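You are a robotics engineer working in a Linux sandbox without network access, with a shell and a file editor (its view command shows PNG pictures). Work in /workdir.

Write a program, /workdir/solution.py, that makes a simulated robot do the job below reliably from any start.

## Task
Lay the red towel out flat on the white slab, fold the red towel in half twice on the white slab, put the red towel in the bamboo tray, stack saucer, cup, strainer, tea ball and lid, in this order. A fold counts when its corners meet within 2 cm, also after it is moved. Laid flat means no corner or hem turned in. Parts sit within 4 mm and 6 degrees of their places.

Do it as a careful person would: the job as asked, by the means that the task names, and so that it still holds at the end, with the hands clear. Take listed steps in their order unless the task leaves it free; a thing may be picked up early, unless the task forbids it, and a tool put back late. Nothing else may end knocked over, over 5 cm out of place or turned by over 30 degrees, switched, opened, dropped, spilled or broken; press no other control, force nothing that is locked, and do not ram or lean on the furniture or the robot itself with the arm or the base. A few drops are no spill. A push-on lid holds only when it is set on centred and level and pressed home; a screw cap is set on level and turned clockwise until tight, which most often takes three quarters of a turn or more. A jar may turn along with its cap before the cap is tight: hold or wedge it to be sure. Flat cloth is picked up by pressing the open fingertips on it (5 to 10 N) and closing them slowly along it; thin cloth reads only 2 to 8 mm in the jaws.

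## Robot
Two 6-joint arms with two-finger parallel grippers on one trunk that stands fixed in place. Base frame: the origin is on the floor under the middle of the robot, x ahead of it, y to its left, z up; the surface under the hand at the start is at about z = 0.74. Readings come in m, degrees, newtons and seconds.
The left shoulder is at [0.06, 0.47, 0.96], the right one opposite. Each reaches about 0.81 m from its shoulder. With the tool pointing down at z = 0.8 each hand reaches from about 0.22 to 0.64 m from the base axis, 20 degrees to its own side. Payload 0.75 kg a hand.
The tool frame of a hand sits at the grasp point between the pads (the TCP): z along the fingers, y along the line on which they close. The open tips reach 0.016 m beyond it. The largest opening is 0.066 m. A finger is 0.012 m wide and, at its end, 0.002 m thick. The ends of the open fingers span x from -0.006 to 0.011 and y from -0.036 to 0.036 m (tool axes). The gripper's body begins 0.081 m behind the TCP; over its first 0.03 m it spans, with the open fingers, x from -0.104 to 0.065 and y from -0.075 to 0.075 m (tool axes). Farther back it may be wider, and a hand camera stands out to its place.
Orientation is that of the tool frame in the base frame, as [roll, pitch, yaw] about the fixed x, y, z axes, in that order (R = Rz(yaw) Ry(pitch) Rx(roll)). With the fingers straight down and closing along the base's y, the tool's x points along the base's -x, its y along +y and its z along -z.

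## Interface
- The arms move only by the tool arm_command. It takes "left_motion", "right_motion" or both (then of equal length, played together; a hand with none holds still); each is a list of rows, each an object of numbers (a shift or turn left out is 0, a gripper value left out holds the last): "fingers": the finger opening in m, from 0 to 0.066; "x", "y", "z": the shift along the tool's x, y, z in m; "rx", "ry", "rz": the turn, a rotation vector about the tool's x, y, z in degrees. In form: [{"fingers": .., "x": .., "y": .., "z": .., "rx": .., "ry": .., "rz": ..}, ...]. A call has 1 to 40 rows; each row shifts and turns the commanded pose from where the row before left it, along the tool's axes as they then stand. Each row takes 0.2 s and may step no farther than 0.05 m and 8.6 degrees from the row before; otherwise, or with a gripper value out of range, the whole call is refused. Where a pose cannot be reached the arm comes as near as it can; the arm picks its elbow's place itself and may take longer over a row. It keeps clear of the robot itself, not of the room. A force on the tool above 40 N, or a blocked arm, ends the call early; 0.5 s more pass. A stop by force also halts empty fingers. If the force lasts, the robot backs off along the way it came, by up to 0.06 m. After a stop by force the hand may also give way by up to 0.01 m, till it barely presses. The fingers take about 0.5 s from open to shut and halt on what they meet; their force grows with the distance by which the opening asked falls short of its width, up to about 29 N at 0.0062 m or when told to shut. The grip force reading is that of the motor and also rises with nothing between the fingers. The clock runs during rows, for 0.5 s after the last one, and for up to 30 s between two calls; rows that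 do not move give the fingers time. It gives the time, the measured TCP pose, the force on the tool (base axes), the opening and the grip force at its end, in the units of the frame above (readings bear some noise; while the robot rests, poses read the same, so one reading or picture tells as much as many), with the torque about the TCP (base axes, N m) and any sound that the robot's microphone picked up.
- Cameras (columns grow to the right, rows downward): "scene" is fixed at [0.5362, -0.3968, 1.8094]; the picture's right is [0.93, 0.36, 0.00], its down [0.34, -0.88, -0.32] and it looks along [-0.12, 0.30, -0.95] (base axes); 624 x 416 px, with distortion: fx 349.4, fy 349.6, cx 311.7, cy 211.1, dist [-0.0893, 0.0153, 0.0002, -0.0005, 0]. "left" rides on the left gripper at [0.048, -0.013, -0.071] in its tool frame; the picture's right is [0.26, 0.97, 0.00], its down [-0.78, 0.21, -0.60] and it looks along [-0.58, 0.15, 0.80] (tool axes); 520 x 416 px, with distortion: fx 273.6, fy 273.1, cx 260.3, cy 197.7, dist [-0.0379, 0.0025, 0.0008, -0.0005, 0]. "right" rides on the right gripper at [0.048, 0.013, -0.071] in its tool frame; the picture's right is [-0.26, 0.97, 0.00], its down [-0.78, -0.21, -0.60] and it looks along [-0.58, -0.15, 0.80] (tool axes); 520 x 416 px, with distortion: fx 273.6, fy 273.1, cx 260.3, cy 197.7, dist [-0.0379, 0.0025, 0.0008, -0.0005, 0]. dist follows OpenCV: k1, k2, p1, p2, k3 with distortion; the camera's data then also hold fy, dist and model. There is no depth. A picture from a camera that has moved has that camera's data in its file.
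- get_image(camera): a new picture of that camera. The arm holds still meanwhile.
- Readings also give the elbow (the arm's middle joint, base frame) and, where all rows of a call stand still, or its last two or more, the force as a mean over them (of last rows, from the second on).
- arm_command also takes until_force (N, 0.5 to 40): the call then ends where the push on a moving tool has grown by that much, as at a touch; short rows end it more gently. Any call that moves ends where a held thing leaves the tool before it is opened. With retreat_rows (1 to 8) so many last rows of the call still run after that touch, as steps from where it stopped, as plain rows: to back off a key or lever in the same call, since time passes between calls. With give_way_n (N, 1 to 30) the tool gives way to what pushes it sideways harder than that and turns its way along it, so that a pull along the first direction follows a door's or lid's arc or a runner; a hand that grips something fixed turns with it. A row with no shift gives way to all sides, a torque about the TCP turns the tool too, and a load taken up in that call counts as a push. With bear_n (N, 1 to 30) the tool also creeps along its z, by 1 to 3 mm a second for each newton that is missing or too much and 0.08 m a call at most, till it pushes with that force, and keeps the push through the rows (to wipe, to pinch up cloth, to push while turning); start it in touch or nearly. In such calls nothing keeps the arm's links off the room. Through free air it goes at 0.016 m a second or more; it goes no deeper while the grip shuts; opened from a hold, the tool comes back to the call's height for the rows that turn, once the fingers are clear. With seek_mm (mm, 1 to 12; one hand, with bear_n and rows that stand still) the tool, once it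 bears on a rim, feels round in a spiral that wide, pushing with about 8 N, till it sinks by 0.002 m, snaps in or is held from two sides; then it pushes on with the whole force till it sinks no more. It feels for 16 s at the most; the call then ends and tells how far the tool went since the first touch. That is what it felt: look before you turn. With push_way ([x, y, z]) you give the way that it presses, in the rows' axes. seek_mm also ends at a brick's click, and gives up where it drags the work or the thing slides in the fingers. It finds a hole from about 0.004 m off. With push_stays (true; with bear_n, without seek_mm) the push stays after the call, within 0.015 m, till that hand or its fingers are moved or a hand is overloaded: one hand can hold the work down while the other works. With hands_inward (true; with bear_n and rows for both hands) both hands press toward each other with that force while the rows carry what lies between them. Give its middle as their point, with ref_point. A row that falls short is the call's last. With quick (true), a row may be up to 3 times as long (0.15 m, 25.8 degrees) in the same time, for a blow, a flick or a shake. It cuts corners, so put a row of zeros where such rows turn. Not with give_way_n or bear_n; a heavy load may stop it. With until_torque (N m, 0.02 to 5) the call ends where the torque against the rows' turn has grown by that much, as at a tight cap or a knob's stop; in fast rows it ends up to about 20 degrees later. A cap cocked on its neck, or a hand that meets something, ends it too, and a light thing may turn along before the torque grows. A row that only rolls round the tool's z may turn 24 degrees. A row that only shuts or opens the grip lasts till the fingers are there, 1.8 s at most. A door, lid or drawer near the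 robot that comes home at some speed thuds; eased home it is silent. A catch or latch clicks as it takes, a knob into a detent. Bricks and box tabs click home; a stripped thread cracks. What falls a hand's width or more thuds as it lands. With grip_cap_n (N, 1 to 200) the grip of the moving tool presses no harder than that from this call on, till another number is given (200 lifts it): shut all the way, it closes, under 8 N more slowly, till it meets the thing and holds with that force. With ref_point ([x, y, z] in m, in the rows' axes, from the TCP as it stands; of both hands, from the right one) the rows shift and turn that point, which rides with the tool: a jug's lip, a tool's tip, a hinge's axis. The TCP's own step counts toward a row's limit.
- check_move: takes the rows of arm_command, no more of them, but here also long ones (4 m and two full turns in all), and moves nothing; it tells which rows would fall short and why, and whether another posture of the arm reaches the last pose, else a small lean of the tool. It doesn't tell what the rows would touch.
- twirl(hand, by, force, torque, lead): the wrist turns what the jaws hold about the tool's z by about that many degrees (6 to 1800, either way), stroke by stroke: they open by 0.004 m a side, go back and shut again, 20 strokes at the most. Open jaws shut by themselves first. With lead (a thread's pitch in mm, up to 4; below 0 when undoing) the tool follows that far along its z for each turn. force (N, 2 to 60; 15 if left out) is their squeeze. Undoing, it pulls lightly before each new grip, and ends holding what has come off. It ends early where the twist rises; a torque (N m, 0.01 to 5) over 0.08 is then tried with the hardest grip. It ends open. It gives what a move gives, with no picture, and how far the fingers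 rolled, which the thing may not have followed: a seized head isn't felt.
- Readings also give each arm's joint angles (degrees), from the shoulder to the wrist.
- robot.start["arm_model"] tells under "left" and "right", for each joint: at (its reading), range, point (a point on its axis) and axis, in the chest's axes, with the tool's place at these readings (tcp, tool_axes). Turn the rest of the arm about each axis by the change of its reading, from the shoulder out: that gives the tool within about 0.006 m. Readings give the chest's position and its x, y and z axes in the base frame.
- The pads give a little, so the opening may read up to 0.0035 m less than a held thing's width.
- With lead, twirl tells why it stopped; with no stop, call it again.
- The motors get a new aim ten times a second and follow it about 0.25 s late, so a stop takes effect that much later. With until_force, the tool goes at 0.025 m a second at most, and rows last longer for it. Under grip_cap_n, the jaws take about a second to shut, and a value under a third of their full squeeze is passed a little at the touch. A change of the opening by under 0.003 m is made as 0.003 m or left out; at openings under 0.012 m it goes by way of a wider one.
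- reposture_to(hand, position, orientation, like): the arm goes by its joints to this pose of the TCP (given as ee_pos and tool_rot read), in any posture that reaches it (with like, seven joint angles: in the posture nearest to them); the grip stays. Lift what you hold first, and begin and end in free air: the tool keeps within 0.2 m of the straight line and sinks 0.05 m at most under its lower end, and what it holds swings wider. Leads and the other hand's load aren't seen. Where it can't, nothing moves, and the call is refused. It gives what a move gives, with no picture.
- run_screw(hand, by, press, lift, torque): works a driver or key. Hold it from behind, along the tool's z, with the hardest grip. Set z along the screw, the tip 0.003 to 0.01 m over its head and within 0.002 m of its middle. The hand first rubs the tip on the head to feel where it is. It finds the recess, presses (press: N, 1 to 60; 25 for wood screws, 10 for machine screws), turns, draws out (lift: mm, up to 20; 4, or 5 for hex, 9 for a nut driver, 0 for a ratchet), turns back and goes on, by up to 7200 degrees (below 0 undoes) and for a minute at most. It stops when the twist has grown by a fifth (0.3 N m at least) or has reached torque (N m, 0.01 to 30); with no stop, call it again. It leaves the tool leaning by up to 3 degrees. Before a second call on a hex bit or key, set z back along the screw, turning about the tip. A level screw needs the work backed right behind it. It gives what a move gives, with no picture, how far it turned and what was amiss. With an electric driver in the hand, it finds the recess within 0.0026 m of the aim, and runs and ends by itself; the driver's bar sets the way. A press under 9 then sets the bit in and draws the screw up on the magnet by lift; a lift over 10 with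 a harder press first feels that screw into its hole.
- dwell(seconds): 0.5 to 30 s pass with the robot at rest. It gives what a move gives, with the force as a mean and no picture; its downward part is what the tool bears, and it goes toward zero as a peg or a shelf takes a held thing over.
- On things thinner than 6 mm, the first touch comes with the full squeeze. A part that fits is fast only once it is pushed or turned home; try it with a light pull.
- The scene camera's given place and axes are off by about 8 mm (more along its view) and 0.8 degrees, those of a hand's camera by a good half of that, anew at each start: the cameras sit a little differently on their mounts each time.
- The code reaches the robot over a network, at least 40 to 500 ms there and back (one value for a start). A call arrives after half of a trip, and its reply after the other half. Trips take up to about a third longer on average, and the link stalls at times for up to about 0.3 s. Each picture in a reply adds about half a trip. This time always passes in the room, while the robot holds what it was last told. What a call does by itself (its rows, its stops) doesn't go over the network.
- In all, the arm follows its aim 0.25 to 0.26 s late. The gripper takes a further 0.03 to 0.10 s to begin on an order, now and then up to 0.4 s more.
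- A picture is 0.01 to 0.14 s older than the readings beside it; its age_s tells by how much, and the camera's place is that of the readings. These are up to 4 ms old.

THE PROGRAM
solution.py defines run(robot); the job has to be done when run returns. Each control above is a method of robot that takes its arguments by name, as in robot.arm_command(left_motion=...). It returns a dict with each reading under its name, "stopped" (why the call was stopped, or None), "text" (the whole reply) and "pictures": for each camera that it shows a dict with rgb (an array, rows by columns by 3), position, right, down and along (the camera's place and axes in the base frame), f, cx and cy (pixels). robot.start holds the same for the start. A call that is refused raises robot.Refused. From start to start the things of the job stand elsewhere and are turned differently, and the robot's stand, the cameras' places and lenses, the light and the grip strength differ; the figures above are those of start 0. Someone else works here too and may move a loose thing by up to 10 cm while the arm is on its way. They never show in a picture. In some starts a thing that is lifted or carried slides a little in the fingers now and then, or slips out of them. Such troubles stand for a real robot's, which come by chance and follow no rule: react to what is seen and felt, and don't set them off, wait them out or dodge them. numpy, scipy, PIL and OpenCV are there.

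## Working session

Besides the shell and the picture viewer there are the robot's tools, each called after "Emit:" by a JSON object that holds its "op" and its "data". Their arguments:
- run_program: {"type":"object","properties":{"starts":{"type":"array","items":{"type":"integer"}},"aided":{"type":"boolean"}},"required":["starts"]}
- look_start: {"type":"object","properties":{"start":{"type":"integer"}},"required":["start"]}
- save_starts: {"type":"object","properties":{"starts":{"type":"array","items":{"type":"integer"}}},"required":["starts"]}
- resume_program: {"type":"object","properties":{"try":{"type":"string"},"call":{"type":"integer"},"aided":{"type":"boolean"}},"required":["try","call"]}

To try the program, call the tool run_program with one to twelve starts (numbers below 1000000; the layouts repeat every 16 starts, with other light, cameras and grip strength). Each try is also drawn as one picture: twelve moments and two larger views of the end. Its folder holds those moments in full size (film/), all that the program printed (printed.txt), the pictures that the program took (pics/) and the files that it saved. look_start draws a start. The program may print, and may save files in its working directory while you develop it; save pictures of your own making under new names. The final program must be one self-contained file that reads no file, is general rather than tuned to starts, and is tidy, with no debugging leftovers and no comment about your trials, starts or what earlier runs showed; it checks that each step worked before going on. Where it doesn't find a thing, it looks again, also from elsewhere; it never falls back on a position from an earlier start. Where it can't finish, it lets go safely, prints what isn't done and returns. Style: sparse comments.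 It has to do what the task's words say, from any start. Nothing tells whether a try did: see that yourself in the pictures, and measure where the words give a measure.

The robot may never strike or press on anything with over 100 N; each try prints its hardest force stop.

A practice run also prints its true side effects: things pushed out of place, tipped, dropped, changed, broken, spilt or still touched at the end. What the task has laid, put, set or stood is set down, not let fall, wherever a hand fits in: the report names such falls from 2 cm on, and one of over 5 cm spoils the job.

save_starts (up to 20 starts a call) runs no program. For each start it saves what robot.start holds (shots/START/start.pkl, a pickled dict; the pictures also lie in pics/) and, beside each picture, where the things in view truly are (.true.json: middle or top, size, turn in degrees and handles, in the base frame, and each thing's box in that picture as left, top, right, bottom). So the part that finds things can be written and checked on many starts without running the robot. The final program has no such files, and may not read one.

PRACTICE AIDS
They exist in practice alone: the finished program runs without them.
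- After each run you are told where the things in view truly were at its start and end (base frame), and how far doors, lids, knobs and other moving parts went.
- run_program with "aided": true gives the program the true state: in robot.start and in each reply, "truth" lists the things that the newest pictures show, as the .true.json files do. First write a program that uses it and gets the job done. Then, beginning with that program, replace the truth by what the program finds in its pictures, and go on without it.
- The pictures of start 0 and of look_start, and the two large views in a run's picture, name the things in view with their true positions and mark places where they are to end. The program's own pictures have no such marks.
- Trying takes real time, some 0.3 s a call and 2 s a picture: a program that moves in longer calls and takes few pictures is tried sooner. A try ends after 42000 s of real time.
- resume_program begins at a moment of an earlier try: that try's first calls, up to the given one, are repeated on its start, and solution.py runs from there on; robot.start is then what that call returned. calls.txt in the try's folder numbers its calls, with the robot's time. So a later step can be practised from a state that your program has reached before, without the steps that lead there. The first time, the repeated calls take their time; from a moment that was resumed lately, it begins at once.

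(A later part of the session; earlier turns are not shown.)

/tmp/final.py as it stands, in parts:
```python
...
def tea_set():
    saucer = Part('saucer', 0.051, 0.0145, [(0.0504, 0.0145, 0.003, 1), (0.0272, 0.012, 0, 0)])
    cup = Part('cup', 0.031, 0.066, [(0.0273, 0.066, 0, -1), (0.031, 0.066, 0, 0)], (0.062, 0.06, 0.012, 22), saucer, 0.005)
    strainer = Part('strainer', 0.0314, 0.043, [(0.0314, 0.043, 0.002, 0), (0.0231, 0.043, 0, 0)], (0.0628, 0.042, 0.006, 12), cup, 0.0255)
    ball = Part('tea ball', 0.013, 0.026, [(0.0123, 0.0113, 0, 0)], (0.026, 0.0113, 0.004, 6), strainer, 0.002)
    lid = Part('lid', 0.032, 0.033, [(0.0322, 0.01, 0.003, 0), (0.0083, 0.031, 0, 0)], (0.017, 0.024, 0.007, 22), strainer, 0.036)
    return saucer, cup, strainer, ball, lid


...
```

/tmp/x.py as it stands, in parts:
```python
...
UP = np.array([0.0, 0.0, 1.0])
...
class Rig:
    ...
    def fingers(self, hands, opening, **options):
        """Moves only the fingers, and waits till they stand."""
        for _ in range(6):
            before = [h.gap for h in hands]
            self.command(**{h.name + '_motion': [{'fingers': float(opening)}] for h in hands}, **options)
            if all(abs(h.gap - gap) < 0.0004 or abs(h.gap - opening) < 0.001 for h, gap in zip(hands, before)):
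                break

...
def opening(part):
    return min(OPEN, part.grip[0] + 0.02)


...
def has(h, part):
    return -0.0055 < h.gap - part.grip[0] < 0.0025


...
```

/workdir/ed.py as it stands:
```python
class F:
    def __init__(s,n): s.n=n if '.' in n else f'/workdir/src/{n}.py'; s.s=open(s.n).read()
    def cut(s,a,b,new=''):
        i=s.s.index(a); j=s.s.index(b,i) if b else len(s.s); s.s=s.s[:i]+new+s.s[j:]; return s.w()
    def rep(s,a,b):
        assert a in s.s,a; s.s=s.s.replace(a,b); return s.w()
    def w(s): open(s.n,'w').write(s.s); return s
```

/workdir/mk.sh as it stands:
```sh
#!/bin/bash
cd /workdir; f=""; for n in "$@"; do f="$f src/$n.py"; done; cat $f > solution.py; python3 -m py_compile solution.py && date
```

```bash
cd /workdir && cp old/final_v2.py solution.py && grep -n "0.007\|depth" src/parts.py | head -30 && grep -n "depth\|def " src/tea.py | head -120
```

```text
24:    ball = Part('tea ball', 0.013, 0.026, [(0.0123, 0.0113, 0, 0)], (0.026, 0.0113, 0.007, 6), strainer, 0.002)
25:    lid = Part('lid', 0.032, 0.033, [(0.0322, 0.01, 0.003, 0), (0.0083, 0.031, 0, 0)], (0.017, 0.024, 0.007, 22), strainer, 0.036)
54:        score = mean(grey, 0, r - 0.002) * mean(edge, r - 0.002, r + 0.002) * (1 - 0.8 * mean(edge, r + 0.007, r + 0.012)) * mean(edge, 0.012, 0.025) ** 0.5
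9:def hide(view, points):
16:def look_past(rig, h):
37:def room(rig, h, tip, R, gap, but):
49:def under(part):
53:def seat_of(part):
57:def gripping(part, foot, axis, yaw, tilt):
62:def opening(part):
66:def plan_grip(rig, h, part):
68:    def best_yaw(foot, axis, tilt, but):
87:def stacked(part, within):
91:def seated(part, within):
95:def has(h, part):
99:def move(rig, h, path, **options):
110:def travel(rig, h, tip, R):
122:def likeliest(rig, views, part, centre, half, in_turn=True):
133:def search(rig, h, parts, views=3):
145:def inspect(rig, h, part, R=None):
176:def locate(rig, h, part, R=None):
186:def pick(rig, h, part):
220:def holding(h, target, yaw):
227:def place(rig, h, yaw, bias):
232:    def over(height):
268:def set_down(rig, h, spot):
278:def stack(rig):
```

```bash
cd /workdir && cat src/tea.py
```

```text
# ---------------------------------------------------------------- stacking the tea things

OVERVIEWS = [(0.25, 0.3, 0), (0.42, 0.24, 0), (0.4, 0.42, -30), (0.27, 0.16, 0), (0.5, 0.36, 0), (0.28, 0.44, 0)]
STAND = (0.185, 0.095)      # front of the robot's platform, and its top over the table


def hide(view, points):
    pixels = view.pixels(points)
    pixels = pixels[pixels[:, 0] > -1e3]
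    if len(pixels) > 2:
        cv2.fillConvexPoly(view.clear, cv2.convexHull(pixels.round().astype(np.int32)), 0)


def look_past(rig, h):
    """A view with the fingers masked as they stand, and with them what they hold, which is measured anew."""
    view = rig.look(h)
    tip, R = h.pose
    ends = np.array([[(x, y, z) for x in xs for y in (-0.001, thick)] for xs, thick, z in (((-0.007, 0.007), 0.003, 0.001), ((-0.028, 0.024), 0.034, -0.07))])
    view.clear[:] = 1
    for side in (-1, 1):
        hide(view, tip + (np.linspace(*ends, 15).reshape(-1, 3) + [0, h.gap / 2, 0]) * [1, side, 1] @ R.T)
    if h.load:
        part, foot, axis = h.load[0], tip + R @ h.load[1], R @ h.load[2]
        if part is not BALL:
            fits = [fit_rings([view], part, foot, axis, *doubt) for doubt in ((0.004, 0.0015, 0.2), (0.01, 0.004, 8.0))]
            fit = fits[int(np.nan_to_num(fits[1][2]) > np.nan_to_num(fits[0][2]) + 0.15)]
            if np.linalg.norm(fit[0] - foot) > 0.0025 or fit is fits[1] or not fit[2] > 0.55: print('   in hand', ((fit[0] - foot) * 1000).round(1), np.degrees(fit[1] - axis).round(1), np.round([f[2] for f in fits], 2), h.gap, off_truth(rig, part, *fit[:2])) #D
            if fit[2] > 0.5:
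                foot, axis = fit[:2]
                h.load = (part, R.T @ (foot - tip), R.T @ axis)
        hide(view, np.concatenate([foot + z * axis + (part.radius + 0.001) * ROUND @ upright(axis).T for z in (0, part.rings[0, 1])]))
    return view


def room(rig, h, tip, R, gap, but):
    """Least distance from the hand in this pose to the tea things, the table and the robot's platform."""
    centres, radii = h.balls(tip, R, gap)
    gaps = [np.hypot(np.maximum(centres[:, 0] - STAND[0], 0), np.maximum(centres[:, 2] - rig.table - STAND[1], 0)) - radii,
            (centres[:, 2] - radii - rig.table - BOARD_TOP)[radii > 0.012]]
    for part in PARTS:
        if part.foot is not None and part not in but:
            aside = np.linalg.norm(centres[:, :2] - part.foot[:2], axis=1) - part.radius
            gaps.append(np.hypot(np.maximum(aside, 0), np.maximum(centres[:, 2] - part.foot[2] - part.height, 0)) - radii)
    return float(np.concatenate(gaps).min())


def under(part):
    return [part] + (under(part.base) if part.base else [])


def seat_of(part):
    return at(part.base.foot, SAUCER.foot[2] + sum(p.seat for p in under(part)))


def gripping(part, foot, axis, yaw, tilt):
    R = upright(axis) @ tool(yaw, tilt)
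    return foot + part.grip[1] * axis + part.grip[2] * R[:, 2], R


def opening(part):
    return min(OPEN, part.grip[0] + 0.02)


def plan_grip(rig, h, part):
    """Yaw and tilt of the grip, and the yaw at the stack, that leave the most room and are nearest to upright."""
    def best_yaw(foot, axis, tilt, but):
        ways = []
        for off in range(-90, 91, 15):
            tip, R = gripping(part, foot, axis, h.bearing(foot) + off, tilt)
            poses = [tip, tip + 0.03 * UP + 0.02 * R[:, 0], tip + 0.06 * UP]
            if all(h.reaches(p, R, 1.5) for p in poses):
                free = min(room(rig, h, p, R, opening(part), but) for p in poses)
                ways.append((min(free, 0.012) + min(free, 0.002) * 4 - 4e-5 * abs(off), h.bearing(foot) + off))
        return max(ways, default=(-1, 0))

    plans = []
    for tilt in range(-9, 50, 3):
        (a, yaw), (b, yaw_there) = best_yaw(part.foot, part.axis, tilt, under(part) if stacked(part, 0.03) else [part]), best_yaw(seat_of(part), UP, tilt, under(part))
        plans.append((a + b - 2e-4 * abs(tilt), yaw, tilt, yaw_there))
    if max(plans)[0] < 0:
        raise Trouble(f'the {part.name} cannot be gripped where it is')
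    return max(plans)[1:]


def stacked(part, within):
    return part.base is not None and part.base.foot is not None and dist(part.foot, part.base.foot) < within


def seated(part, within):
    return stacked(part, within) and part.axis[2] > np.cos(np.radians(5)) and abs(part.foot[2] - seat_of(part)[2]) < 0.0035


def has(h, part):
    return -0.0055 < h.gap - part.grip[0] < 0.0025


def move(rig, h, path, **options):
    """Raises Slip if the hand loses its load on the way."""
    for _ in range(2):
        played = rig.go({h: path}, **options)
        if h.load and not has(h, h.load[0]):
            raise Slip
        if played or not h.load:
            break
        path = path[-2:]


def travel(rig, h, tip, R):
    """Up, across over the tea things, and down. A load stays as low as it can."""
    now, R_now = h.goal
    gap, floor, clearance = (None, 0.015, np.linalg.norm(h.load[1]) + 0.02) if h.load else (OPEN, 0.08, 0.03)
    passed = [p for p in PARTS if p.foot is not None and min(dist(p.foot, q) for q in np.linspace(now, tip, 20)) < p.radius + 0.065]
    height = max([p.foot[2] + p.height for p in passed] + [rig.table + floor]) + clearance
    if dist(now, tip) < 0.04 and np.linalg.norm(turn_between(R_now, R)) < 0.3:
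        move(rig, h, [(tip, R, gap)], step=0.02, rest=1)
    else:
        move(rig, h, [(at(now, max(now[2], height)), None, gap), (at(tip, max(tip[2], height)), R), (tip, R)], step=0.025, rest=1)


def likeliest(rig, views, part, centre, half, in_turn=True):
    """The part's foot: on the table or the board, clear of the others, or in its seat if that is ready."""
    taken = [(p.foot, p.radius) for p in PARTS if p.foot is not None and p is not part]
    found = [spot(views, part, centre, (rig.table, rig.table + BOARD_TOP), taken, half)]
    if in_turn and part.base:
        foot, score = spot(views, part, seat_of(part), [seat_of(part)[2]], (), 0.07)
        found += [(foot, score)] * (foot is not None and dist(foot, seat_of(part)) < 0.025)
    if in_turn: print('   spot', part.name, found) #D
    return max(found, key=lambda f: f[1])[0]


def search(rig, h, parts, views=3):
    """Finds these parts in pictures from above."""
    seen = []
    for x, y, yaw in OVERVIEWS[:views]:
        travel(rig, h, np.array([x, y, rig.table + 0.3]), tool(yaw))
        seen.append(look_past(rig, h))
    for part in parts:
        part.foot, part.axis = None, UP
    for part in sorted(parts, key=[SAUCER, CUP, LID, STRAINER, BALL].index):
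        part.foot = likeliest(rig, seen, part, (0.5, 0.3), 0.34, len(parts) == 1)


def inspect(rig, h, part, R=None):
    """A close look at the part where it was last seen. Gives the view if it is there, and updates its pose."""
    for again in range(2):
        inside = part is BALL and stacked(part, 0.02)
        top = part.foot + (STRAINER.height if inside else part.height) * UP
        R = h.lean(top + 0.05 * UP) if R is None else R
        if h.load:
            tip = top + R @ [0.025, 0.08, -0.12]
        else:
            tip = top + R @ ([0.03, 0, -0.12] if part is SAUCER else [0, 0, -0.085] if inside else [0.012, 0, -0.07])
        travel(rig, h, at(tip, max(tip[2], rig.table + 0.18 * bool(h.load))), R)
        view = look_past(rig, h)
        if inside:
            part.foot = ball_in(view, seat_of(part))
            if part.foot is not None: print('   ball', ((part.foot - seat_of(part)) * 1000).round(1), off_truth(rig, part, part.foot, UP)) #D
            return None if part.foot is None else view
        levels = [seat_of(part)[2]] if stacked(part, 0.012) else sorted([rig.table, rig.table + BOARD_TOP], key=lambda z: abs(z - part.foot[2]))
        if part is BALL:
            levels = [rig.table + BOARD_TOP * on_board(view, part.foot)]
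        foot, axis, support = measure([view], part, part.foot, levels[:1] if h.load and not again else levels)
        if not support > 0.75 or stacked(part, 0.02): print('   see', part.name, foot, 'tilt %.0f support %.2f' % (np.degrees(np.arccos(axis[2])), support), off_truth(rig, part, foot, axis)) #D
        if support > 0.58:
            if not (h.load and dist(foot, part.foot) < 0.003):
                part.foot, part.axis = foot, axis
            return view
        guess = likeliest(rig, [view], part, part.foot, 0.15)
        if guess is None or dist(guess, part.foot) < 0.005:
            return None
        part.foot, part.axis = guess, UP


def locate(rig, h, part, R=None):
    for views in (0, 3, 6):
        if views:
            search(rig, h, [part], views)
        view = part.foot is not None and inspect(rig, h, part, R)
        if view:
            return view
    raise Trouble(f'the {part.name} was not found')


def pick(rig, h, part):
    """Grips and lifts the part, and gives the yaw for the hand at the stack; None if it has to be tried again."""
    yaw, tilt, yaw_there = plan_grip(rig, h, part)
    tip, R = gripping(part, part.foot, part.axis, yaw, tilt)
    wide = part.grip[0] > 0.05
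    back = 0.02 * wide * unit(R[:, 0] - R[:, 0] @ part.axis * part.axis)
    travel(rig, h, tip + back + (part.height - part.grip[1] + part.grip[2] + 0.02) * part.axis, R)
    foot, _, support = fit_rings([look_past(rig, h)], part, part.foot, part.axis, 0.006, 0.0004, 0.4)
    if not support > 0.5:
        print('   above', ((foot - part.foot) * 1000).round(1), round(support, 2)) #D
        return None
    tip = gripping(part, foot, part.axis, yaw, tilt)[0]
    rig.go({h: [(None, None, opening(part)), (tip + back, R)]}, step=0.008)
    if wide:
        rig.settle([h], 0.001, 4, 0.002)
        rig.go({h: (tip, R)}, step=0.006)
    rig.settle([h], 0.0015, 5, 0.001 if part is BALL else 0.002)
    rig.settle([h], 0.0022, 8, 0.0016 if part is BALL else 0.0025)
    e = h.tip - tip #D
    rig.fingers([h], 0, grip_cap_n=part.grip[3])
    print('   at grip', (e * 1000).round(1), 'tilt', tilt, 'gap', h.gap, rig.last[h.name + '_grip_force']) #D
    if not has(h, part):
        rig.fingers([h], opening(part))
        rig.go({h: (h.goal[0] + 0.05 * UP,)}, step=0.012)
        return None
    tip, R = h.pose
    pad = R.T @ (foot + part.grip[1] * part.axis - tip) * [1, 0, 1]
    h.load = (part, pad - part.grip[1] * R.T @ part.axis, R.T @ part.axis)
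    part.home = foot
    move(rig, h, [(h.goal[0] + 0.03 * UP,)], step=0.01)
    part.foot = None
    return yaw_there


def holding(h, target, yaw):
    """The pose that holds the load level with its foot at target."""
    level = upright(h.goal[1] @ h.load[2]).T @ h.goal[1]
    R = about_z(np.radians(yaw + 90 - heading(level[:, 1]))) @ level
    return target - R @ h.load[1], R


def place(rig, h, yaw, bias):
    """Lets the held part go just over its seat."""
    part = h.load[0]
    base, mouth = part.base, part.base.height - part.seat

    def over(height):
        return holding(h, seat_of(part) + bias + height * UP, yaw)

    for k in range(4):
        known = base.foot
        from_afar = k or part is not CUP and dist(h.tip, known) > 0.015
        if from_afar:
            locate(rig, h, base, over(0)[1])
        if dist(base.foot, known) > 0.003:
            print('   base moved', ((base.foot - known) * 1000).round(1)) #D
            yaw = yaw + h.bearing(base.foot) - h.bearing(known)
            for p in under(base)[1:]:
                p.foot = p.foot + at(base.foot - known, 0)
        travel(rig, h, *over(mouth + 0.012))
        foot, _, support = fit_rings([look_past(rig, h)], SAUCER, SAUCER.foot, UP, 0.004, 0.0004, 0.4)
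        if part is BALL: b = truth(rig, 'pressed tea ball', rig.seen); c = truth(rig, 'tea strainer', rig.seen); print('   held', b and ((mine(rig, b['centre']) - h.tip) @ h.pose[1] * 1000).round(1), b and b['tilt'], h.gap) #D
        print('   low', ((foot - SAUCER.foot) * 1000).round(1), round(support, 2)) #D
        if support > 0.6 and dist(foot, SAUCER.foot) < 0.0025 or from_afar and not support < 0.15:
            break
        move(rig, h, [(h.goal[0] + 0.04 * UP,)])
    move(rig, h, [over(mouth + 0.004)], step=0.006)
    rig.settle([h], 0.001, 5, 0.002)
    tip, R = over(0.004 if part is LID else 0.003)
    rim = seat_of(part)[2] + mouth
    tip[2] = {BALL: rim - 0.0125 + 0.012 * abs(R[2, 0]), STRAINER: rim + 0.002 + 0.006 * abs(R[2, 0])}.get(part, tip[2])
    move(rig, h, [(tip, R)], step=0.006)
    rig.settle([h], 0.0008 if part is CUP else 0.0012, 8, 0.002)
    rig.settle([h], 0.002, 6, 0.003)
    print('   down', ((h.tip - over(0)[0]) * 1000).round(1), h.force) #D
    rig.fingers([h], min(OPEN, part.grip[0] + (0.0025 if part is BALL else 0.012)))
    if part is BALL:
        rig.fingers([h], 0.02)
    h.load, part.foot, part.axis = None, seat_of(part), UP
    rig.go({h: (tip + 0.04 * UP,)}, step=0.008)


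def set_down(rig, h, spot):
    part = h.load[0]
    travel(rig, h, *holding(h, spot + 0.02 * UP, h.bearing(spot)))
    move(rig, h, [holding(h, spot + 0.001 * UP, h.bearing(spot))], step=0.006)
    rig.settle([h], 0.003, 4, 0.001)
    rig.fingers([h], min(part.grip[0] + 0.014, OPEN))
    h.load, part.foot = None, spot
    rig.go({h: (h.goal[0] + 0.04 * UP,)}, step=0.01)


def stack(rig):
    h = rig.left
    if not CUP.placed:
        search(rig, h, PARTS)
        locate(rig, h, SAUCER)
    vacant = []
    for part in [p for p in PARTS[1:] if not p.placed]:
        print(part.name, rig.last['clock']) #D
        inward = at(SAUCER.foot - part.base.foot, 0)
        bias = unit(inward) * min(np.linalg.norm(inward), 0.001) * (part is STRAINER)
        for k in range(8):
            view = locate(rig, h, part)
            if part is CUP and stacked(CUP, 0.02):
                foot, _, support = fit_rings([view], SAUCER, SAUCER.foot, UP, 0.005, 0.0004, 0.4)
                SAUCER.foot = foot if support > 0.5 else SAUCER.foot
                print('   cup off', ((CUP.foot - SAUCER.foot) * 1000).round(1), round(support, 2)) #D
                bias = bias - 0.7 * at(CUP.foot - SAUCER.foot, 0) * seated(CUP, 0.004)
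            if seated(part, {CUP: 0.0016 if k < 3 else 0.0033, BALL: 0.012}.get(part, 0.004)):
                part.placed = True
                break
            vacant += [part.foot] * (part in (CUP, STRAINER))
            try:
                yaw = pick(rig, h, part)
                spots = [p for p in vacant if all(q.foot is None or dist(p, q.foot) > q.radius + 0.04 for q in PARTS)]
                if yaw is not None and part is BALL and spots:
                    vacant = []     # set down once, the ball rocks onto its flat side and later lands without a leap
                    set_down(rig, h, min(spots, key=lambda p: dist(p, h.shoulder)))
                    rig.robot.dwell(seconds=20)
                elif yaw is not None:
                    place(rig, h, yaw, bias)
            except Slip:
                print('   SLIP', h.gap, h.tip) #D
                h.load, part.foot, part.axis = None, seat_of(part) if dist(h.tip, seat_of(part)) < 0.02 else None, UP
        else:
            raise Trouble(f'the {part.name} is not in its place')
```

```bash
cd /workdir && sed -n 1,32p src/parts.py && cat src/main.py && cat src/e66.py
```

```text
# ---------------------------------------------------------------- seeing the tea things

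BOARD_TOP = 0.01
ROUND = np.array([direction(a) for a in range(0, 360, 6)])


class Part:
    """A round thing. Its rings are (radius, height over the foot, thickness, side on which green lies: 1 inside, -1 outside, 0 any).

    grip is (width, height, how far the fingertips go past it, force); seat is the foot's height over that of the part it stands in."""

    def __init__(self, name, radius, height, rings, grip=None, base=None, seat=0.0):
        self.name, self.radius, self.height, self.rings = name, radius, height, np.array(rings)
        self.grip, self.base, self.seat = grip, base, seat
        self.foot, self.home, self.axis, self.placed = None, None, UP, False


def tea_set():
    saucer = Part('saucer', 0.051, 0.0145, [(0.0504, 0.0145, 0.003, 1), (0.0272, 0.012, 0, 0)])
    cup = Part('cup', 0.031, 0.066, [(0.0273, 0.066, 0, -1), (0.031, 0.066, 0, 0)], (0.062, 0.06, 0.012, 22), saucer, 0.005)
    strainer = Part('strainer', 0.0314, 0.043, [(0.0314, 0.043, 0.002, 0), (0.0231, 0.043, 0, 0)], (0.0628, 0.042, 0.006, 12), cup, 0.0255)
    ball = Part('tea ball', 0.013, 0.026, [(0.0123, 0.0113, 0, 0)], (0.026, 0.0113, 0.007, 6), strainer, 0.002)
    lid = Part('lid', 0.032, 0.033, [(0.0322, 0.01, 0.003, 0), (0.0083, 0.031, 0, 0)], (0.017, 0.024, 0.007, 22), strainer, 0.036)
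    return saucer, cup, strainer, ball, lid


PARTS = SAUCER, CUP, STRAINER, BALL, LID = tea_set()


def greenness(rgb):


# ---------------------------------------------------------------- the job

PATIENCE = 2700     # seconds after which the towel is not begun anew


def put_towel_away(rig):
    """Lays the towel flat, folds and stows it, and starts over whenever a step has not come out well."""
    was_flat = False
    for attempt in range(20):
        if rig.last['clock'] > PATIENCE:
            break
        folded_before, was_flat, rig.leeway = was_flat, False, 0.0002 * attempt
        try:
            slide_tray(rig, aside(rig), 0.025)
            corners = flatten(rig, folded_before or attempt % 3 == 2)
            t = truth(rig, reply=rig.seen); print('FLAT', t and t['lies_open'], t and t['top_z'], rig.last['clock']) #D
            was_flat = True
            return stow(rig, even_out(rig, second_fold(rig, first_fold(rig, corners))))
        except MISHAPS:
            failed(rig) #D
            put_down(rig)
    raise Trouble('it did not come out neatly folded')


def return_tray(rig):
    if rig.tray_home:
        slide_tray(rig, rig.tray_home, 0.012)
        layers(rig, 'RESULT', *rig.tray_home, False) #D
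    park(rig, [rig.right])


def let_go_safely(rig):
    try:
        if rig.left.load:
            set_down(rig, rig.left, rig.left.load[0].home)
        put_down(rig)
    except MISHAPS:
        rig.left.load = None
        rig.fingers(rig.hands, OPEN)


def run(robot):
    rig = Rig(robot)
    rig = RIG #D
    steps = [(survey, 4, 'finding the slab, and with it the whole job'), (put_towel_away, 1, 'folding the towel into the tray'),
             (return_tray, 3, 'putting the tray back'), (stack, 3, 'stacking the tea things'), (park, 1, 'clearing the hands')]
    for step, tries, what in steps:
        for _ in range(tries):
            try:
                step(rig)
                break
            except MISHAPS as trouble:
                failed(rig) #D
                reason = str(trouble) or 'something slipped'
                let_go_safely(rig)
        else:
            print(f'Not done: {what} ({reason}).')
            if step is survey:
                return

_o = overview
def overview(rig, height=0.001, hand=None):
    t = _o(rig, height, hand)
    if hand is not rig.left: t.seen[:] = False
    return t
def run(robot):
    dog = threading.Timer(min(1100, 1e6 * float(open('/workdir/dog.txt').read())), lambda: (save(start=robot.start, start0=rig.start0, state=keep(rig)), os._exit(3))); dog.daemon = True; dog.start()
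    rig = Rig(robot); rig.start0 = robot.start
    try:
        survey(rig); print('towel', stand_back(rig).points.mean(0), rig.border); stack(rig); tea_report(rig)
    except Trouble as e: print('TROUBLE', e)
    finally: save(start=robot.start, start0=rig.start0, state=keep(rig))
```

```bash
cd /workdir && python3 - <<'E'
from ed import *
F('parts').rep("(0.026, 0.0113, 0.007, 6)", "(0.026, 0.0113, 0.004, 6)")
F('parts').rep("self.foot, self.home, self.axis, self.placed = None, None, UP, False", "self.foot, self.home, self.axis, self.placed, self.deeper = None, None, UP, False, 0.0")
F('tea').rep("part.grip[1] * axis + part.grip[2] * R[:, 2], R", "part.grip[1] * axis + (part.grip[2] + part.deeper) * R[:, 2], R")
F('tea').rep("""    if not has(h, part):
        rig.fingers([h], opening(part))
""", """    if not has(h, part):
        part.deeper = 0.0
        rig.fingers([h], opening(part))
""")
F('tea').rep("""                    rig.robot.dwell(seconds=20)
""", """                    part.deeper = 0.003     # out of its holder, it can be taken farther into the fingers
                    rig.robot.dwell(seconds=20)
""")
E
head -20 src/base.py; python3 final.py /tmp/x.py; ./mk.sh base cam calib cloth dev towel ridge flat tray fold parts tea e66
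```

```text
from functools import cached_property

import numpy as np
import cv2
from scipy import ndimage
from scipy.spatial.transform import Rotation as Rot

TIP = np.array([0.003, 0.0, 0.016])     # middle of the fingertips, tool axes
UPPER, FORE, WRIST = np.array([0.0595, 0.0, 0.3]), 0.3, 0.2
LOW = np.radians([-170, -100, 24, -170, 16, -172])
HIGH = np.radians([170, 68, 174, 170, 123, 172])
EASY = np.array([0, 0, 1, 0, 1.0, 0])
BAND = np.radians([0.12, 0.7, 0.4, 0.25, 0.22, 0.15])      # how far friction holds a joint behind its order
STIFF = np.array([45.0, 160, 140, 12, 35, 12])              # N m a radian
BODY_BALLS = [(x, y, -0.089, 0.017) for x in (-0.014, 0.014) for y in (-0.06, -0.03, 0, 0.03, 0.06)] + \
             [(-0.085, 0, -0.115, 0.031), (-0.045, 0, -0.125, 0.02), (0, 0, -0.125, 0.032), (0, 0, -0.16, 0.032)]
FINGER_BALLS = [(0.003, 0.001, 0.011, 0.006), (0.002, 0.005, -0.004, 0.011), (0.001, 0.008, -0.027, 0.018), (0, 0.008, -0.055, 0.027)]
SHUT_FINGERS = np.array([(x, s * y, z) for s in (-1, 1) for xs, y, z in (((-2, 9), 4, 16), ((-12, 14), 17, -14), ((-28, 26), 42, -45)) for x in xs]) / 1000
OPEN = 0.066
SLAB = (0.4, 0.5)
2136 lines; longest 168 ; prints: ["print(f'Not done: {what} ({reason}).')"]
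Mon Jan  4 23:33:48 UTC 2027
```

Emit:
{"op": "run_program", "data": {"starts": [212,215,217,220,221,209], "aided": true}}

```text
start 212: the program ran to its end; ended at 206 s after 140 calls; force stops 0; side effects: none; picture: runs/194_start212/film.png
truly, at the start (base frame, m): red towel middle [0.569, 0.129, 0.764], its own corners [[0.626, 0.22, 0.741], [0.52, 0.125, 0.741], [0.514, 0.022, 0.741], [0.688, 0.154, 0.741]], 22% lying open; white slab top [0.448, 0.03, 0.74], turned -90.0 degrees; towel tray top [0.437, -0.258, 0.746], turned -76.0 degrees; green saucer middle [0.302, 0.361, 0.757], turned 94.0 degrees; green tea cup middle [0.408, 0.405, 0.783], turned -88.0 degrees; tea strainer middle [0.439, 0.311, 0.771], turned -88.0 degrees; pressed tea ball middle [0.526, 0.315, 0.762], turned -89.0 degrees; green cup lid middle [0.678, 0.369, 0.756], turned -109.0 degrees; tea board middle [0.412, 0.358, 0.747], turned -88.0 degrees; bamboo tray middle [0.437, -0.258, 0.751], turned -76.0 degrees
truly, at the end (base frame, m): red towel middle [0.569, 0.129, 0.764], its own corners [[0.626, 0.22, 0.741], [0.52, 0.125, 0.741], [0.514, 0.022, 0.741], [0.688, 0.154, 0.741]], 22% lying open; white slab top [0.448, 0.03, 0.74], turned -90.0 degrees; towel tray top [0.437, -0.258, 0.746], turned -76.0 degrees; green saucer middle [0.302, 0.361, 0.757], turned 94.0 degrees; green tea cup middle [0.304, 0.36, 0.788], turned -100.0 degrees; tea strainer middle [0.451, 0.346, 0.776], turned -100.0 degrees; pressed tea ball middle [0.526, 0.315, 0.762], turned -89.0 degrees; green cup lid middle [0.678, 0.369, 0.756], turned -109.0 degrees; tea board middle [0.412, 0.358, 0.747], turned -88.0 degrees; bamboo tray middle [0.437, -0.258, 0.751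], turned -76.0 degrees
TROUBLE the strainer was not found

start 215: the program ran to its end; ended at 259 s after 170 calls; force stops 0; side effects: none; picture: runs/194_start215/film.png
truly, at the start (base frame, m): red towel middle [0.567, 0.102, 0.761], its own corners [[0.609, 0.216, 0.742], [0.519, 0.11, 0.741], [0.555, -0.01, 0.741], [0.668, 0.121, 0.741]], 25% lying open; white slab top [0.448, 0.03, 0.74], turned -90.0 degrees; towel tray top [0.386, -0.348, 0.746], turned -88.0 degrees; green saucer middle [0.681, 0.282, 0.747], turned -93.0 degrees; green tea cup middle [0.311, 0.442, 0.783], turned 166.0 degrees; tea strainer middle [0.433, 0.316, 0.771], turned 85.0 degrees; pressed tea ball middle [0.51, 0.318, 0.762], turned -92.0 degrees; green cup lid middle [0.565, 0.407, 0.762], turned -7.0 degrees; tea board middle [0.399, 0.367, 0.747], turned -91.0 degrees; bamboo tray middle [0.386, -0.348, 0.751], turned -88.0 degrees
truly, at the end (base frame, m): red towel middle [0.567, 0.102, 0.761], its own corners [[0.609, 0.216, 0.742], [0.519, 0.11, 0.741], [0.555, -0.01, 0.741], [0.668, 0.121, 0.741]], 25% lying open; white slab top [0.448, 0.03, 0.74], turned -90.0 degrees; towel tray top [0.386, -0.348, 0.746], turned -88.0 degrees; green saucer middle [0.68, 0.282, 0.747], turned -93.0 degrees; green tea cup middle [0.681, 0.281, 0.778], turned 124.0 degrees; tea strainer middle [0.681, 0.282, 0.792], turned 81.0 degrees; green cup lid middle [0.681, 0.282, 0.823], turned -19.0 degrees; tea board middle [0.399, 0.367, 0.747], turned -91.0 degrees; bamboo tray middle [0.386, -0.348, 0.751], turned -88.0 degrees
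TEA [('1.4', '31'), ('1.0', '14'), ('2.2', '-7'), ('0.0', '31')] 258.6

start 217: the program ran to its end; ended at 229 s after 149 calls; force stops 0; side effects: none; picture: runs/194_start217/film.png
truly, at the start (base frame, m): red towel middle [0.563, 0.052, 0.76], its own corners [[0.603, 0.163, 0.741], [0.512, 0.047, 0.741], [0.54, -0.07, 0.741], [0.663, 0.089, 0.741]], 22% lying open; white slab top [0.448, -0.02, 0.74], turned -90.0 degrees; towel tray top [0.435, -0.298, 0.746], turned -84.0 degrees; green saucer middle [0.303, 0.278, 0.757], turned -137.0 degrees; green tea cup middle [0.668, 0.216, 0.773], turned -141.0 degrees; tea strainer middle [0.464, 0.261, 0.771], turned 169.0 degrees; pressed tea ball middle [0.53, 0.27, 0.762], turned -87.0 degrees; green cup lid middle [0.551, 0.357, 0.766], turned -88.0 degrees; tea board middle [0.415, 0.309, 0.747], turned -86.0 degrees; bamboo tray middle [0.435, -0.298, 0.751], turned -84.0 degrees
truly, at the end (base frame, m): red towel middle [0.563, 0.052, 0.76], its own corners [[0.603, 0.163, 0.741], [0.512, 0.047, 0.741], [0.54, -0.07, 0.741], [0.663, 0.089, 0.741]], 22% lying open; white slab top [0.448, -0.02, 0.74], turned -90.0 degrees; towel tray top [0.435, -0.298, 0.746], turned -84.0 degrees; green saucer middle [0.303, 0.278, 0.757], turned -137.0 degrees; green tea cup middle [0.305, 0.279, 0.788], turned -123.0 degrees; tea strainer middle [0.304, 0.279, 0.802], turned 158.0 degrees; green cup lid middle [0.305, 0.279, 0.833], turned -114.0 degrees; tea board middle [0.415, 0.309, 0.747], turned -86.0 degrees; bamboo tray middle [0.435, -0.298, 0.751], turned -84.0 degrees
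TEA [('2.2', '31'), ('1.0', '14'), ('1.4', '-7'), ('1.0', '31')] 228.8

start 220: the program ran to its end; ended at 229 s after 132 calls; force stops 0; side effects: none; picture: runs/194_start220/film.png
truly, at the start (base frame, m): red towel middle [0.618, 0.201, 0.761], its own corners [[0.659, 0.314, 0.742], [0.565, 0.208, 0.742], [0.622, 0.094, 0.741], [0.7, 0.2, 0.741]], 23% lying open; white slab top [0.448, 0.08, 0.74], turned -90.0 degrees; towel tray top [0.447, -0.323, 0.746], turned -94.0 degrees; green saucer middle [0.302, 0.358, 0.757], turned 30.0 degrees; green tea cup middle [0.543, 0.446, 0.783], turned 84.0 degrees; tea strainer middle [0.409, 0.458, 0.771], turned 114.0 degrees; pressed tea ball middle [0.546, 0.359, 0.762], turned -81.0 degrees; green cup lid middle [0.697, 0.317, 0.756], turned -29.0 degrees; tea board middle [0.427, 0.386, 0.747], turned -80.0 degrees; bamboo tray middle [0.447, -0.323, 0.751], turned -94.0 degrees
truly, at the end (base frame, m): red towel middle [0.618, 0.201, 0.761], its own corners [[0.659, 0.314, 0.742], [0.565, 0.208, 0.742], [0.622, 0.094, 0.741], [0.7, 0.2, 0.741]], 23% lying open; white slab top [0.448, 0.08, 0.74], turned -90.0 degrees; towel tray top [0.447, -0.323, 0.746], turned -94.0 degrees; green saucer middle [0.302, 0.358, 0.757], turned 30.0 degrees; green tea cup middle [0.303, 0.357, 0.788], turned 63.0 degrees; green cup lid middle [0.303, 0.357, 0.833], turned -40.0 degrees; tea board middle [0.427, 0.386, 0.747], turned -80.0 degrees; bamboo tray middle [0.447, -0.323, 0.751], turned -94.0 degrees
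TEA [('1.4', '31'), ('1.0', '14'), ('3.6', '-7'), ('1.0', '31')] 228.9

start 221: the program ran to its end; ended at 227 s after 159 calls; force stops 0; side effects: none; picture: runs/194_start221/film.png
truly, at the start (base frame, m): red towel middle [0.619, 0.117, 0.763], its own corners [[0.618, 0.231, 0.741], [0.567, 0.093, 0.742], [0.647, 0.005, 0.741], [0.64, 0.204, 0.741]], 22% lying open; white slab top [0.498, 0.03, 0.74], turned -90.0 degrees; towel tray top [0.5, -0.37, 0.746], turned -73.0 degrees; green saucer middle [0.343, 0.299, 0.757], turned 68.0 degrees; green tea cup middle [0.471, 0.422, 0.783], turned -90.0 degrees; tea strainer middle [0.498, 0.327, 0.771], turned -90.0 degrees; pressed tea ball middle [0.585, 0.327, 0.762], turned -91.0 degrees; green cup lid middle [0.692, 0.3, 0.756], turned 114.0 degrees; tea board middle [0.473, 0.375, 0.747], turned -90.0 degrees; bamboo tray middle [0.5, -0.37, 0.751], turned -73.0 degrees
truly, at the end (base frame, m): red towel middle [0.619, 0.117, 0.763], its own corners [[0.618, 0.231, 0.741], [0.567, 0.093, 0.742], [0.647, 0.005, 0.741], [0.64, 0.204, 0.741]], 22% lying open; white slab top [0.498, 0.03, 0.74], turned -90.0 degrees; towel tray top [0.5, -0.37, 0.746], turned -73.0 degrees; green saucer middle [0.343, 0.299, 0.757], turned 68.0 degrees; green tea cup middle [0.344, 0.299, 0.788], turned -109.0 degrees; green cup lid middle [0.342, 0.297, 0.833], turned 115.0 degrees; tea board middle [0.473, 0.375, 0.747], turned -90.0 degrees; bamboo tray middle [0.5, -0.37, 0.751], turned -73.0 degrees
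TEA [('1.0', '31'), ('1.4', '14'), ('1.0', '-7'), ('1.4', '31')] 227.2

start 209: the program ran to its end; ended at 238 s after 177 calls; force stops 0; side effects: none; picture: runs/194_start209/film.png
truly, at the start (base frame, m): red towel middle [0.51, 0.071, 0.762], its own corners [[0.546, 0.179, 0.742], [0.462, 0.062, 0.741], [0.536, -0.044, 0.741], [0.604, 0.168, 0.741]], 24% lying open; white slab top [0.448, -0.02, 0.74], turned -90.0 degrees; towel tray top [0.408, -0.34, 0.746], turned -89.0 degrees; green saucer middle [0.306, 0.364, 0.757], turned -4.0 degrees; green tea cup middle [0.402, 0.37, 0.783], turned -92.0 degrees; tea strainer middle [0.427, 0.254, 0.771], turned -108.0 degrees; pressed tea ball middle [0.512, 0.27, 0.762], turned -94.0 degrees; green cup lid middle [0.548, 0.386, 0.766], turned 112.0 degrees; tea board middle [0.402, 0.323, 0.747], turned -92.0 degrees; bamboo tray middle [0.408, -0.34, 0.751], turned -89.0 degrees
truly, at the end (base frame, m): red towel middle [0.51, 0.071, 0.762], its own corners [[0.546, 0.179, 0.742], [0.462, 0.062, 0.741], [0.536, -0.044, 0.741], [0.604, 0.168, 0.741]], 24% lying open; white slab top [0.448, -0.02, 0.74], turned -90.0 degrees; towel tray top [0.408, -0.34, 0.746], turned -89.0 degrees; green saucer middle [0.306, 0.364, 0.757], turned -4.0 degrees; green tea cup middle [0.306, 0.365, 0.788], turned -100.0 degrees; tea strainer middle [0.307, 0.366, 0.802], turned -101.0 degrees; green cup lid middle [0.308, 0.366, 0.833], turned 103.0 degrees; tea board middle [0.402, 0.323, 0.747], turned -92.0 degrees; bamboo tray middle [0.408, -0.34, 0.751], turned -89.0 degrees
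TEA [('1.0', '31'), ('1.4', '14'), ('3.2', '-7'), ('1.0', '31')] 237.9
```

```bash
cd /workdir && cat runs/194_start212/mine.txt | head -60; ls runs/194_start212/pics | grep png | tr '\n' ' '; cat mt.py
```

```text
  [run #13 t=32] [[624, 223, 1], [518, 128, 1], [513, 24, 1], [686, 157, 1]] open 0.22 top 0.812
  [run #14 t=34] [[624, 223, 1], [518, 128, 1], [513, 24, 1], [686, 157, 1]] open 0.22 top 0.812
  [run #15 t=39] [[624, 223, 1], [518, 128, 1], [513, 24, 1], [686, 157, 1]] open 0.22 top 0.812
  [run #16 t=46] [[624, 223, 1], [518, 128, 1], [513, 24, 1], [686, 157, 1]] open 0.22 top 0.812
towel [0.5942 0.1425 0.741 ] 0.2721502459124431
cup 64.6
   at grip [ 0.7 -0.4 -0.6] tilt 0 gap 0.059 18.9
   low [ 0.7 -0.1 -0.2] 1.0
   down [-0.6  0.3  2.7] [0.5 0.5 1.8]
   see cup [0.2976 0.3634 0.7553] tilt 0 support 0.97 T[-0.1  0.1  0.3] t0
   cup off [-1.8  0.7  5.4] 0.55
   at grip [-0.7 -0.8 -0.6] tilt 0 gap 0.0588 19.4
   low [ 0.3  0.1 -0.2] 0.96
   down [-0.4 -0.1  3.1] [ 1.6 -1.6  2.1]
   see cup [0.3009 0.3624 0.7555] tilt 0 support 0.98 T[0.1 1.  0.5] t0
   cup off [ 0.9 -0.6  5.7] 0.6
strainer 122.1
   at grip [ 0.7 -0.2  0. ] tilt 0 gap 0.062 9.9
   SLIP 0.0454 [0.4348 0.3128 0.8168]
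   spot strainer [(array([0.434, 0.314, 0.75 ]), 0.5088343620300293), (array([0.2989, 0.3604, 0.7803]), 0.38753005862236023)]
   at grip [ 0.8  0.1 -0.2] tilt 0 gap 0.062 10.1
   SLIP 0.036 [0.4345 0.3131 0.8232]
   spot strainer [(array([0.452, 0.35 , 0.74 ]), 0.42527318000793457), (array([0.3009, 0.3604, 0.7803]), 0.4049281179904938)]
   see strainer [0.4443 0.3453 0.7374] tilt 15 support 0.26 T[  1.4  -0.9 -17.8] t76
   spot strainer [(array([0.454, 0.348, 0.74 ]), 0.3905654549598694)]
   spot strainer [(array([0.448, 0.354, 0.74 ]), 0.4177889823913574), (array([0.3009, 0.3624, 0.7803]), 0.40205690264701843)]
   see strainer [0.4381 0.3521 0.7381] tilt 15 support 0.28 T[ -4.6   5.5 -17.1] t76
   spot strainer [(array([0.454, 0.35 , 0.74 ]), 0.3958146870136261)]
   see strainer [0.4534 0.3326 0.7434] tilt 26 support 0.23 T[  4.4  -6.3 -13.2] t76
   spot strainer [(array([0.454, 0.348, 0.74 ]), 0.3942511975765228)]
TROUBLE the strainer was not found
000_left.png 000_right.png 000_scene.png 002_scene.png 004_left.png 005_right.png 008_left.png 009_right.png 011_left.png 012_right.png 015_left.png 016_right.png 018_left.png 019_right.png 022_left.png 023_right.png 026_scene.png 028_right.png 032_right.png 036_left.png 040_left.png 042_left.png 045_left.png 048_left.png 050_left.png 052_left.png 067_left.png 082_left.png 084_left.png 100_left.png 107_left.png 109_left.png 112_left.png 121_left.png 124_left.png 126_left.png 128_left.png 131_left.png 142_left.png 145_left.png 147_left.png 149_left.png 152_left.png 154_left.png 156_left.png 159_left.png 161_left.png 163_left.png 166_left.png 168_left.png import sys,glob,cv2,numpy as np,re
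# mt.py run cam|all lo hi [width] [cols] [crop x0,y0,x1,y1]
d=glob.glob('runs/'+sys.argv[1].replace('s','_start'))[0]; cam=sys.argv[2]; lo,hi=int(sys.argv[3]),int(sys.argv[4])
W=int(sys.argv[5]) if len(sys.argv)>5 else 320; C=int(sys.argv[6]) if len(sys.argv)>6 else 5
crop=eval(sys.argv[7]) if len(sys.argv)>7 else None
fs=sorted(((int(re.search(r'/(\d+)_\w+\.png',f)[1]),f) for f in glob.glob(d+'/pics/*.png')))
ims=[]
for n,f in fs:
    if lo<=n<=hi and (cam=='all' or cam in f.split('/')[-1]):
        im=cv2.imread(f)
        if crop: im=im[crop[1]:crop[3],crop[0]:crop[2]]
        im=cv2.resize(im,(W,int(W*im.shape[0]/im.shape[1]) if cam!='all' else int(W*.8)),interpolation=cv2.INTER_AREA if W<im.shape[1] else cv2.INTER_CUBIC); cv2.putText(im,str(n),(2,12),0,0.45,(255,0,0),1); ims.append(im)
while len(ims)%C: ims.append(0*ims[0])
cv2.imwrite('v/m.png',np.vstack([np.hstack(ims[i:i+C]) for i in range(0,len(ims),C)])); print(len(ims))
```

```bash
cd /workdir && python3 mt.py 194s212 left 107 149 390 4; sed -n 108,145p runs/194_start212/calls.txt | cut -c1-220; grep -h -B3 -A3 SLIP runs/1[5-9]*/mine.txt | grep -A1 "gap 0.06" | grep -c SLIP; cat runs/1[5-9]*/mine.txt | grep -c "at grip.*gap 0.06[12]"; grep -l SLIP runs/1[5-9]*/mine.txt
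```

```text
12
108 152.4 s get_image
109 154.2 s arm_command
110 155.3 s arm_command
111 156.8 s arm_command
112 157.9 s arm_command
113 159.2 s arm_command
114 160.1 s arm_command
115 161.4 s arm_command
116 163.0 s arm_command
117 166.8 s arm_command
118 166.9 s get_image
119 170.0 s arm_command
120 170.2 s get_image
121 173.2 s arm_command
122 173.3 s get_image
123 177.2 s arm_command
124 177.3 s get_image
125 181.3 s arm_command
126 181.5 s get_image
127 184.5 s arm_command
128 184.7 s get_image
129 187.7 s arm_command
130 187.9 s get_image
131 191.7 s arm_command
132 191.9 s get_image
133 195.9 s arm_command
134 196.1 s get_image
135 199.5 s arm_command
136 199.7 s get_image
137 204.4 s arm_command
138 204.6 s get_image
139 206.1 s arm_command
140 206.3 s get_image
9
49
runs/151_start2/mine.txt
runs/157_start7/mine.txt
runs/158_start13/mine.txt
runs/161_start32/mine.txt
runs/161_start38/mine.txt
runs/165_start46/mine.txt
runs/165_start48/mine.txt
runs/165_start49/mine.txt
runs/165_start55/mine.txt
runs/166_start61/mine.txt
runs/166_start66/mine.txt
runs/166_start71/mine.txt
runs/172_start72/mine.txt
runs/172_start78/mine.txt
runs/173_start84/mine.txt
runs/174_start95/mine.txt
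runs/174_start97/mine.txt
runs/181_start120/mine.txt
runs/193_start216/mine.txt
runs/194_start212/mine.txt
```

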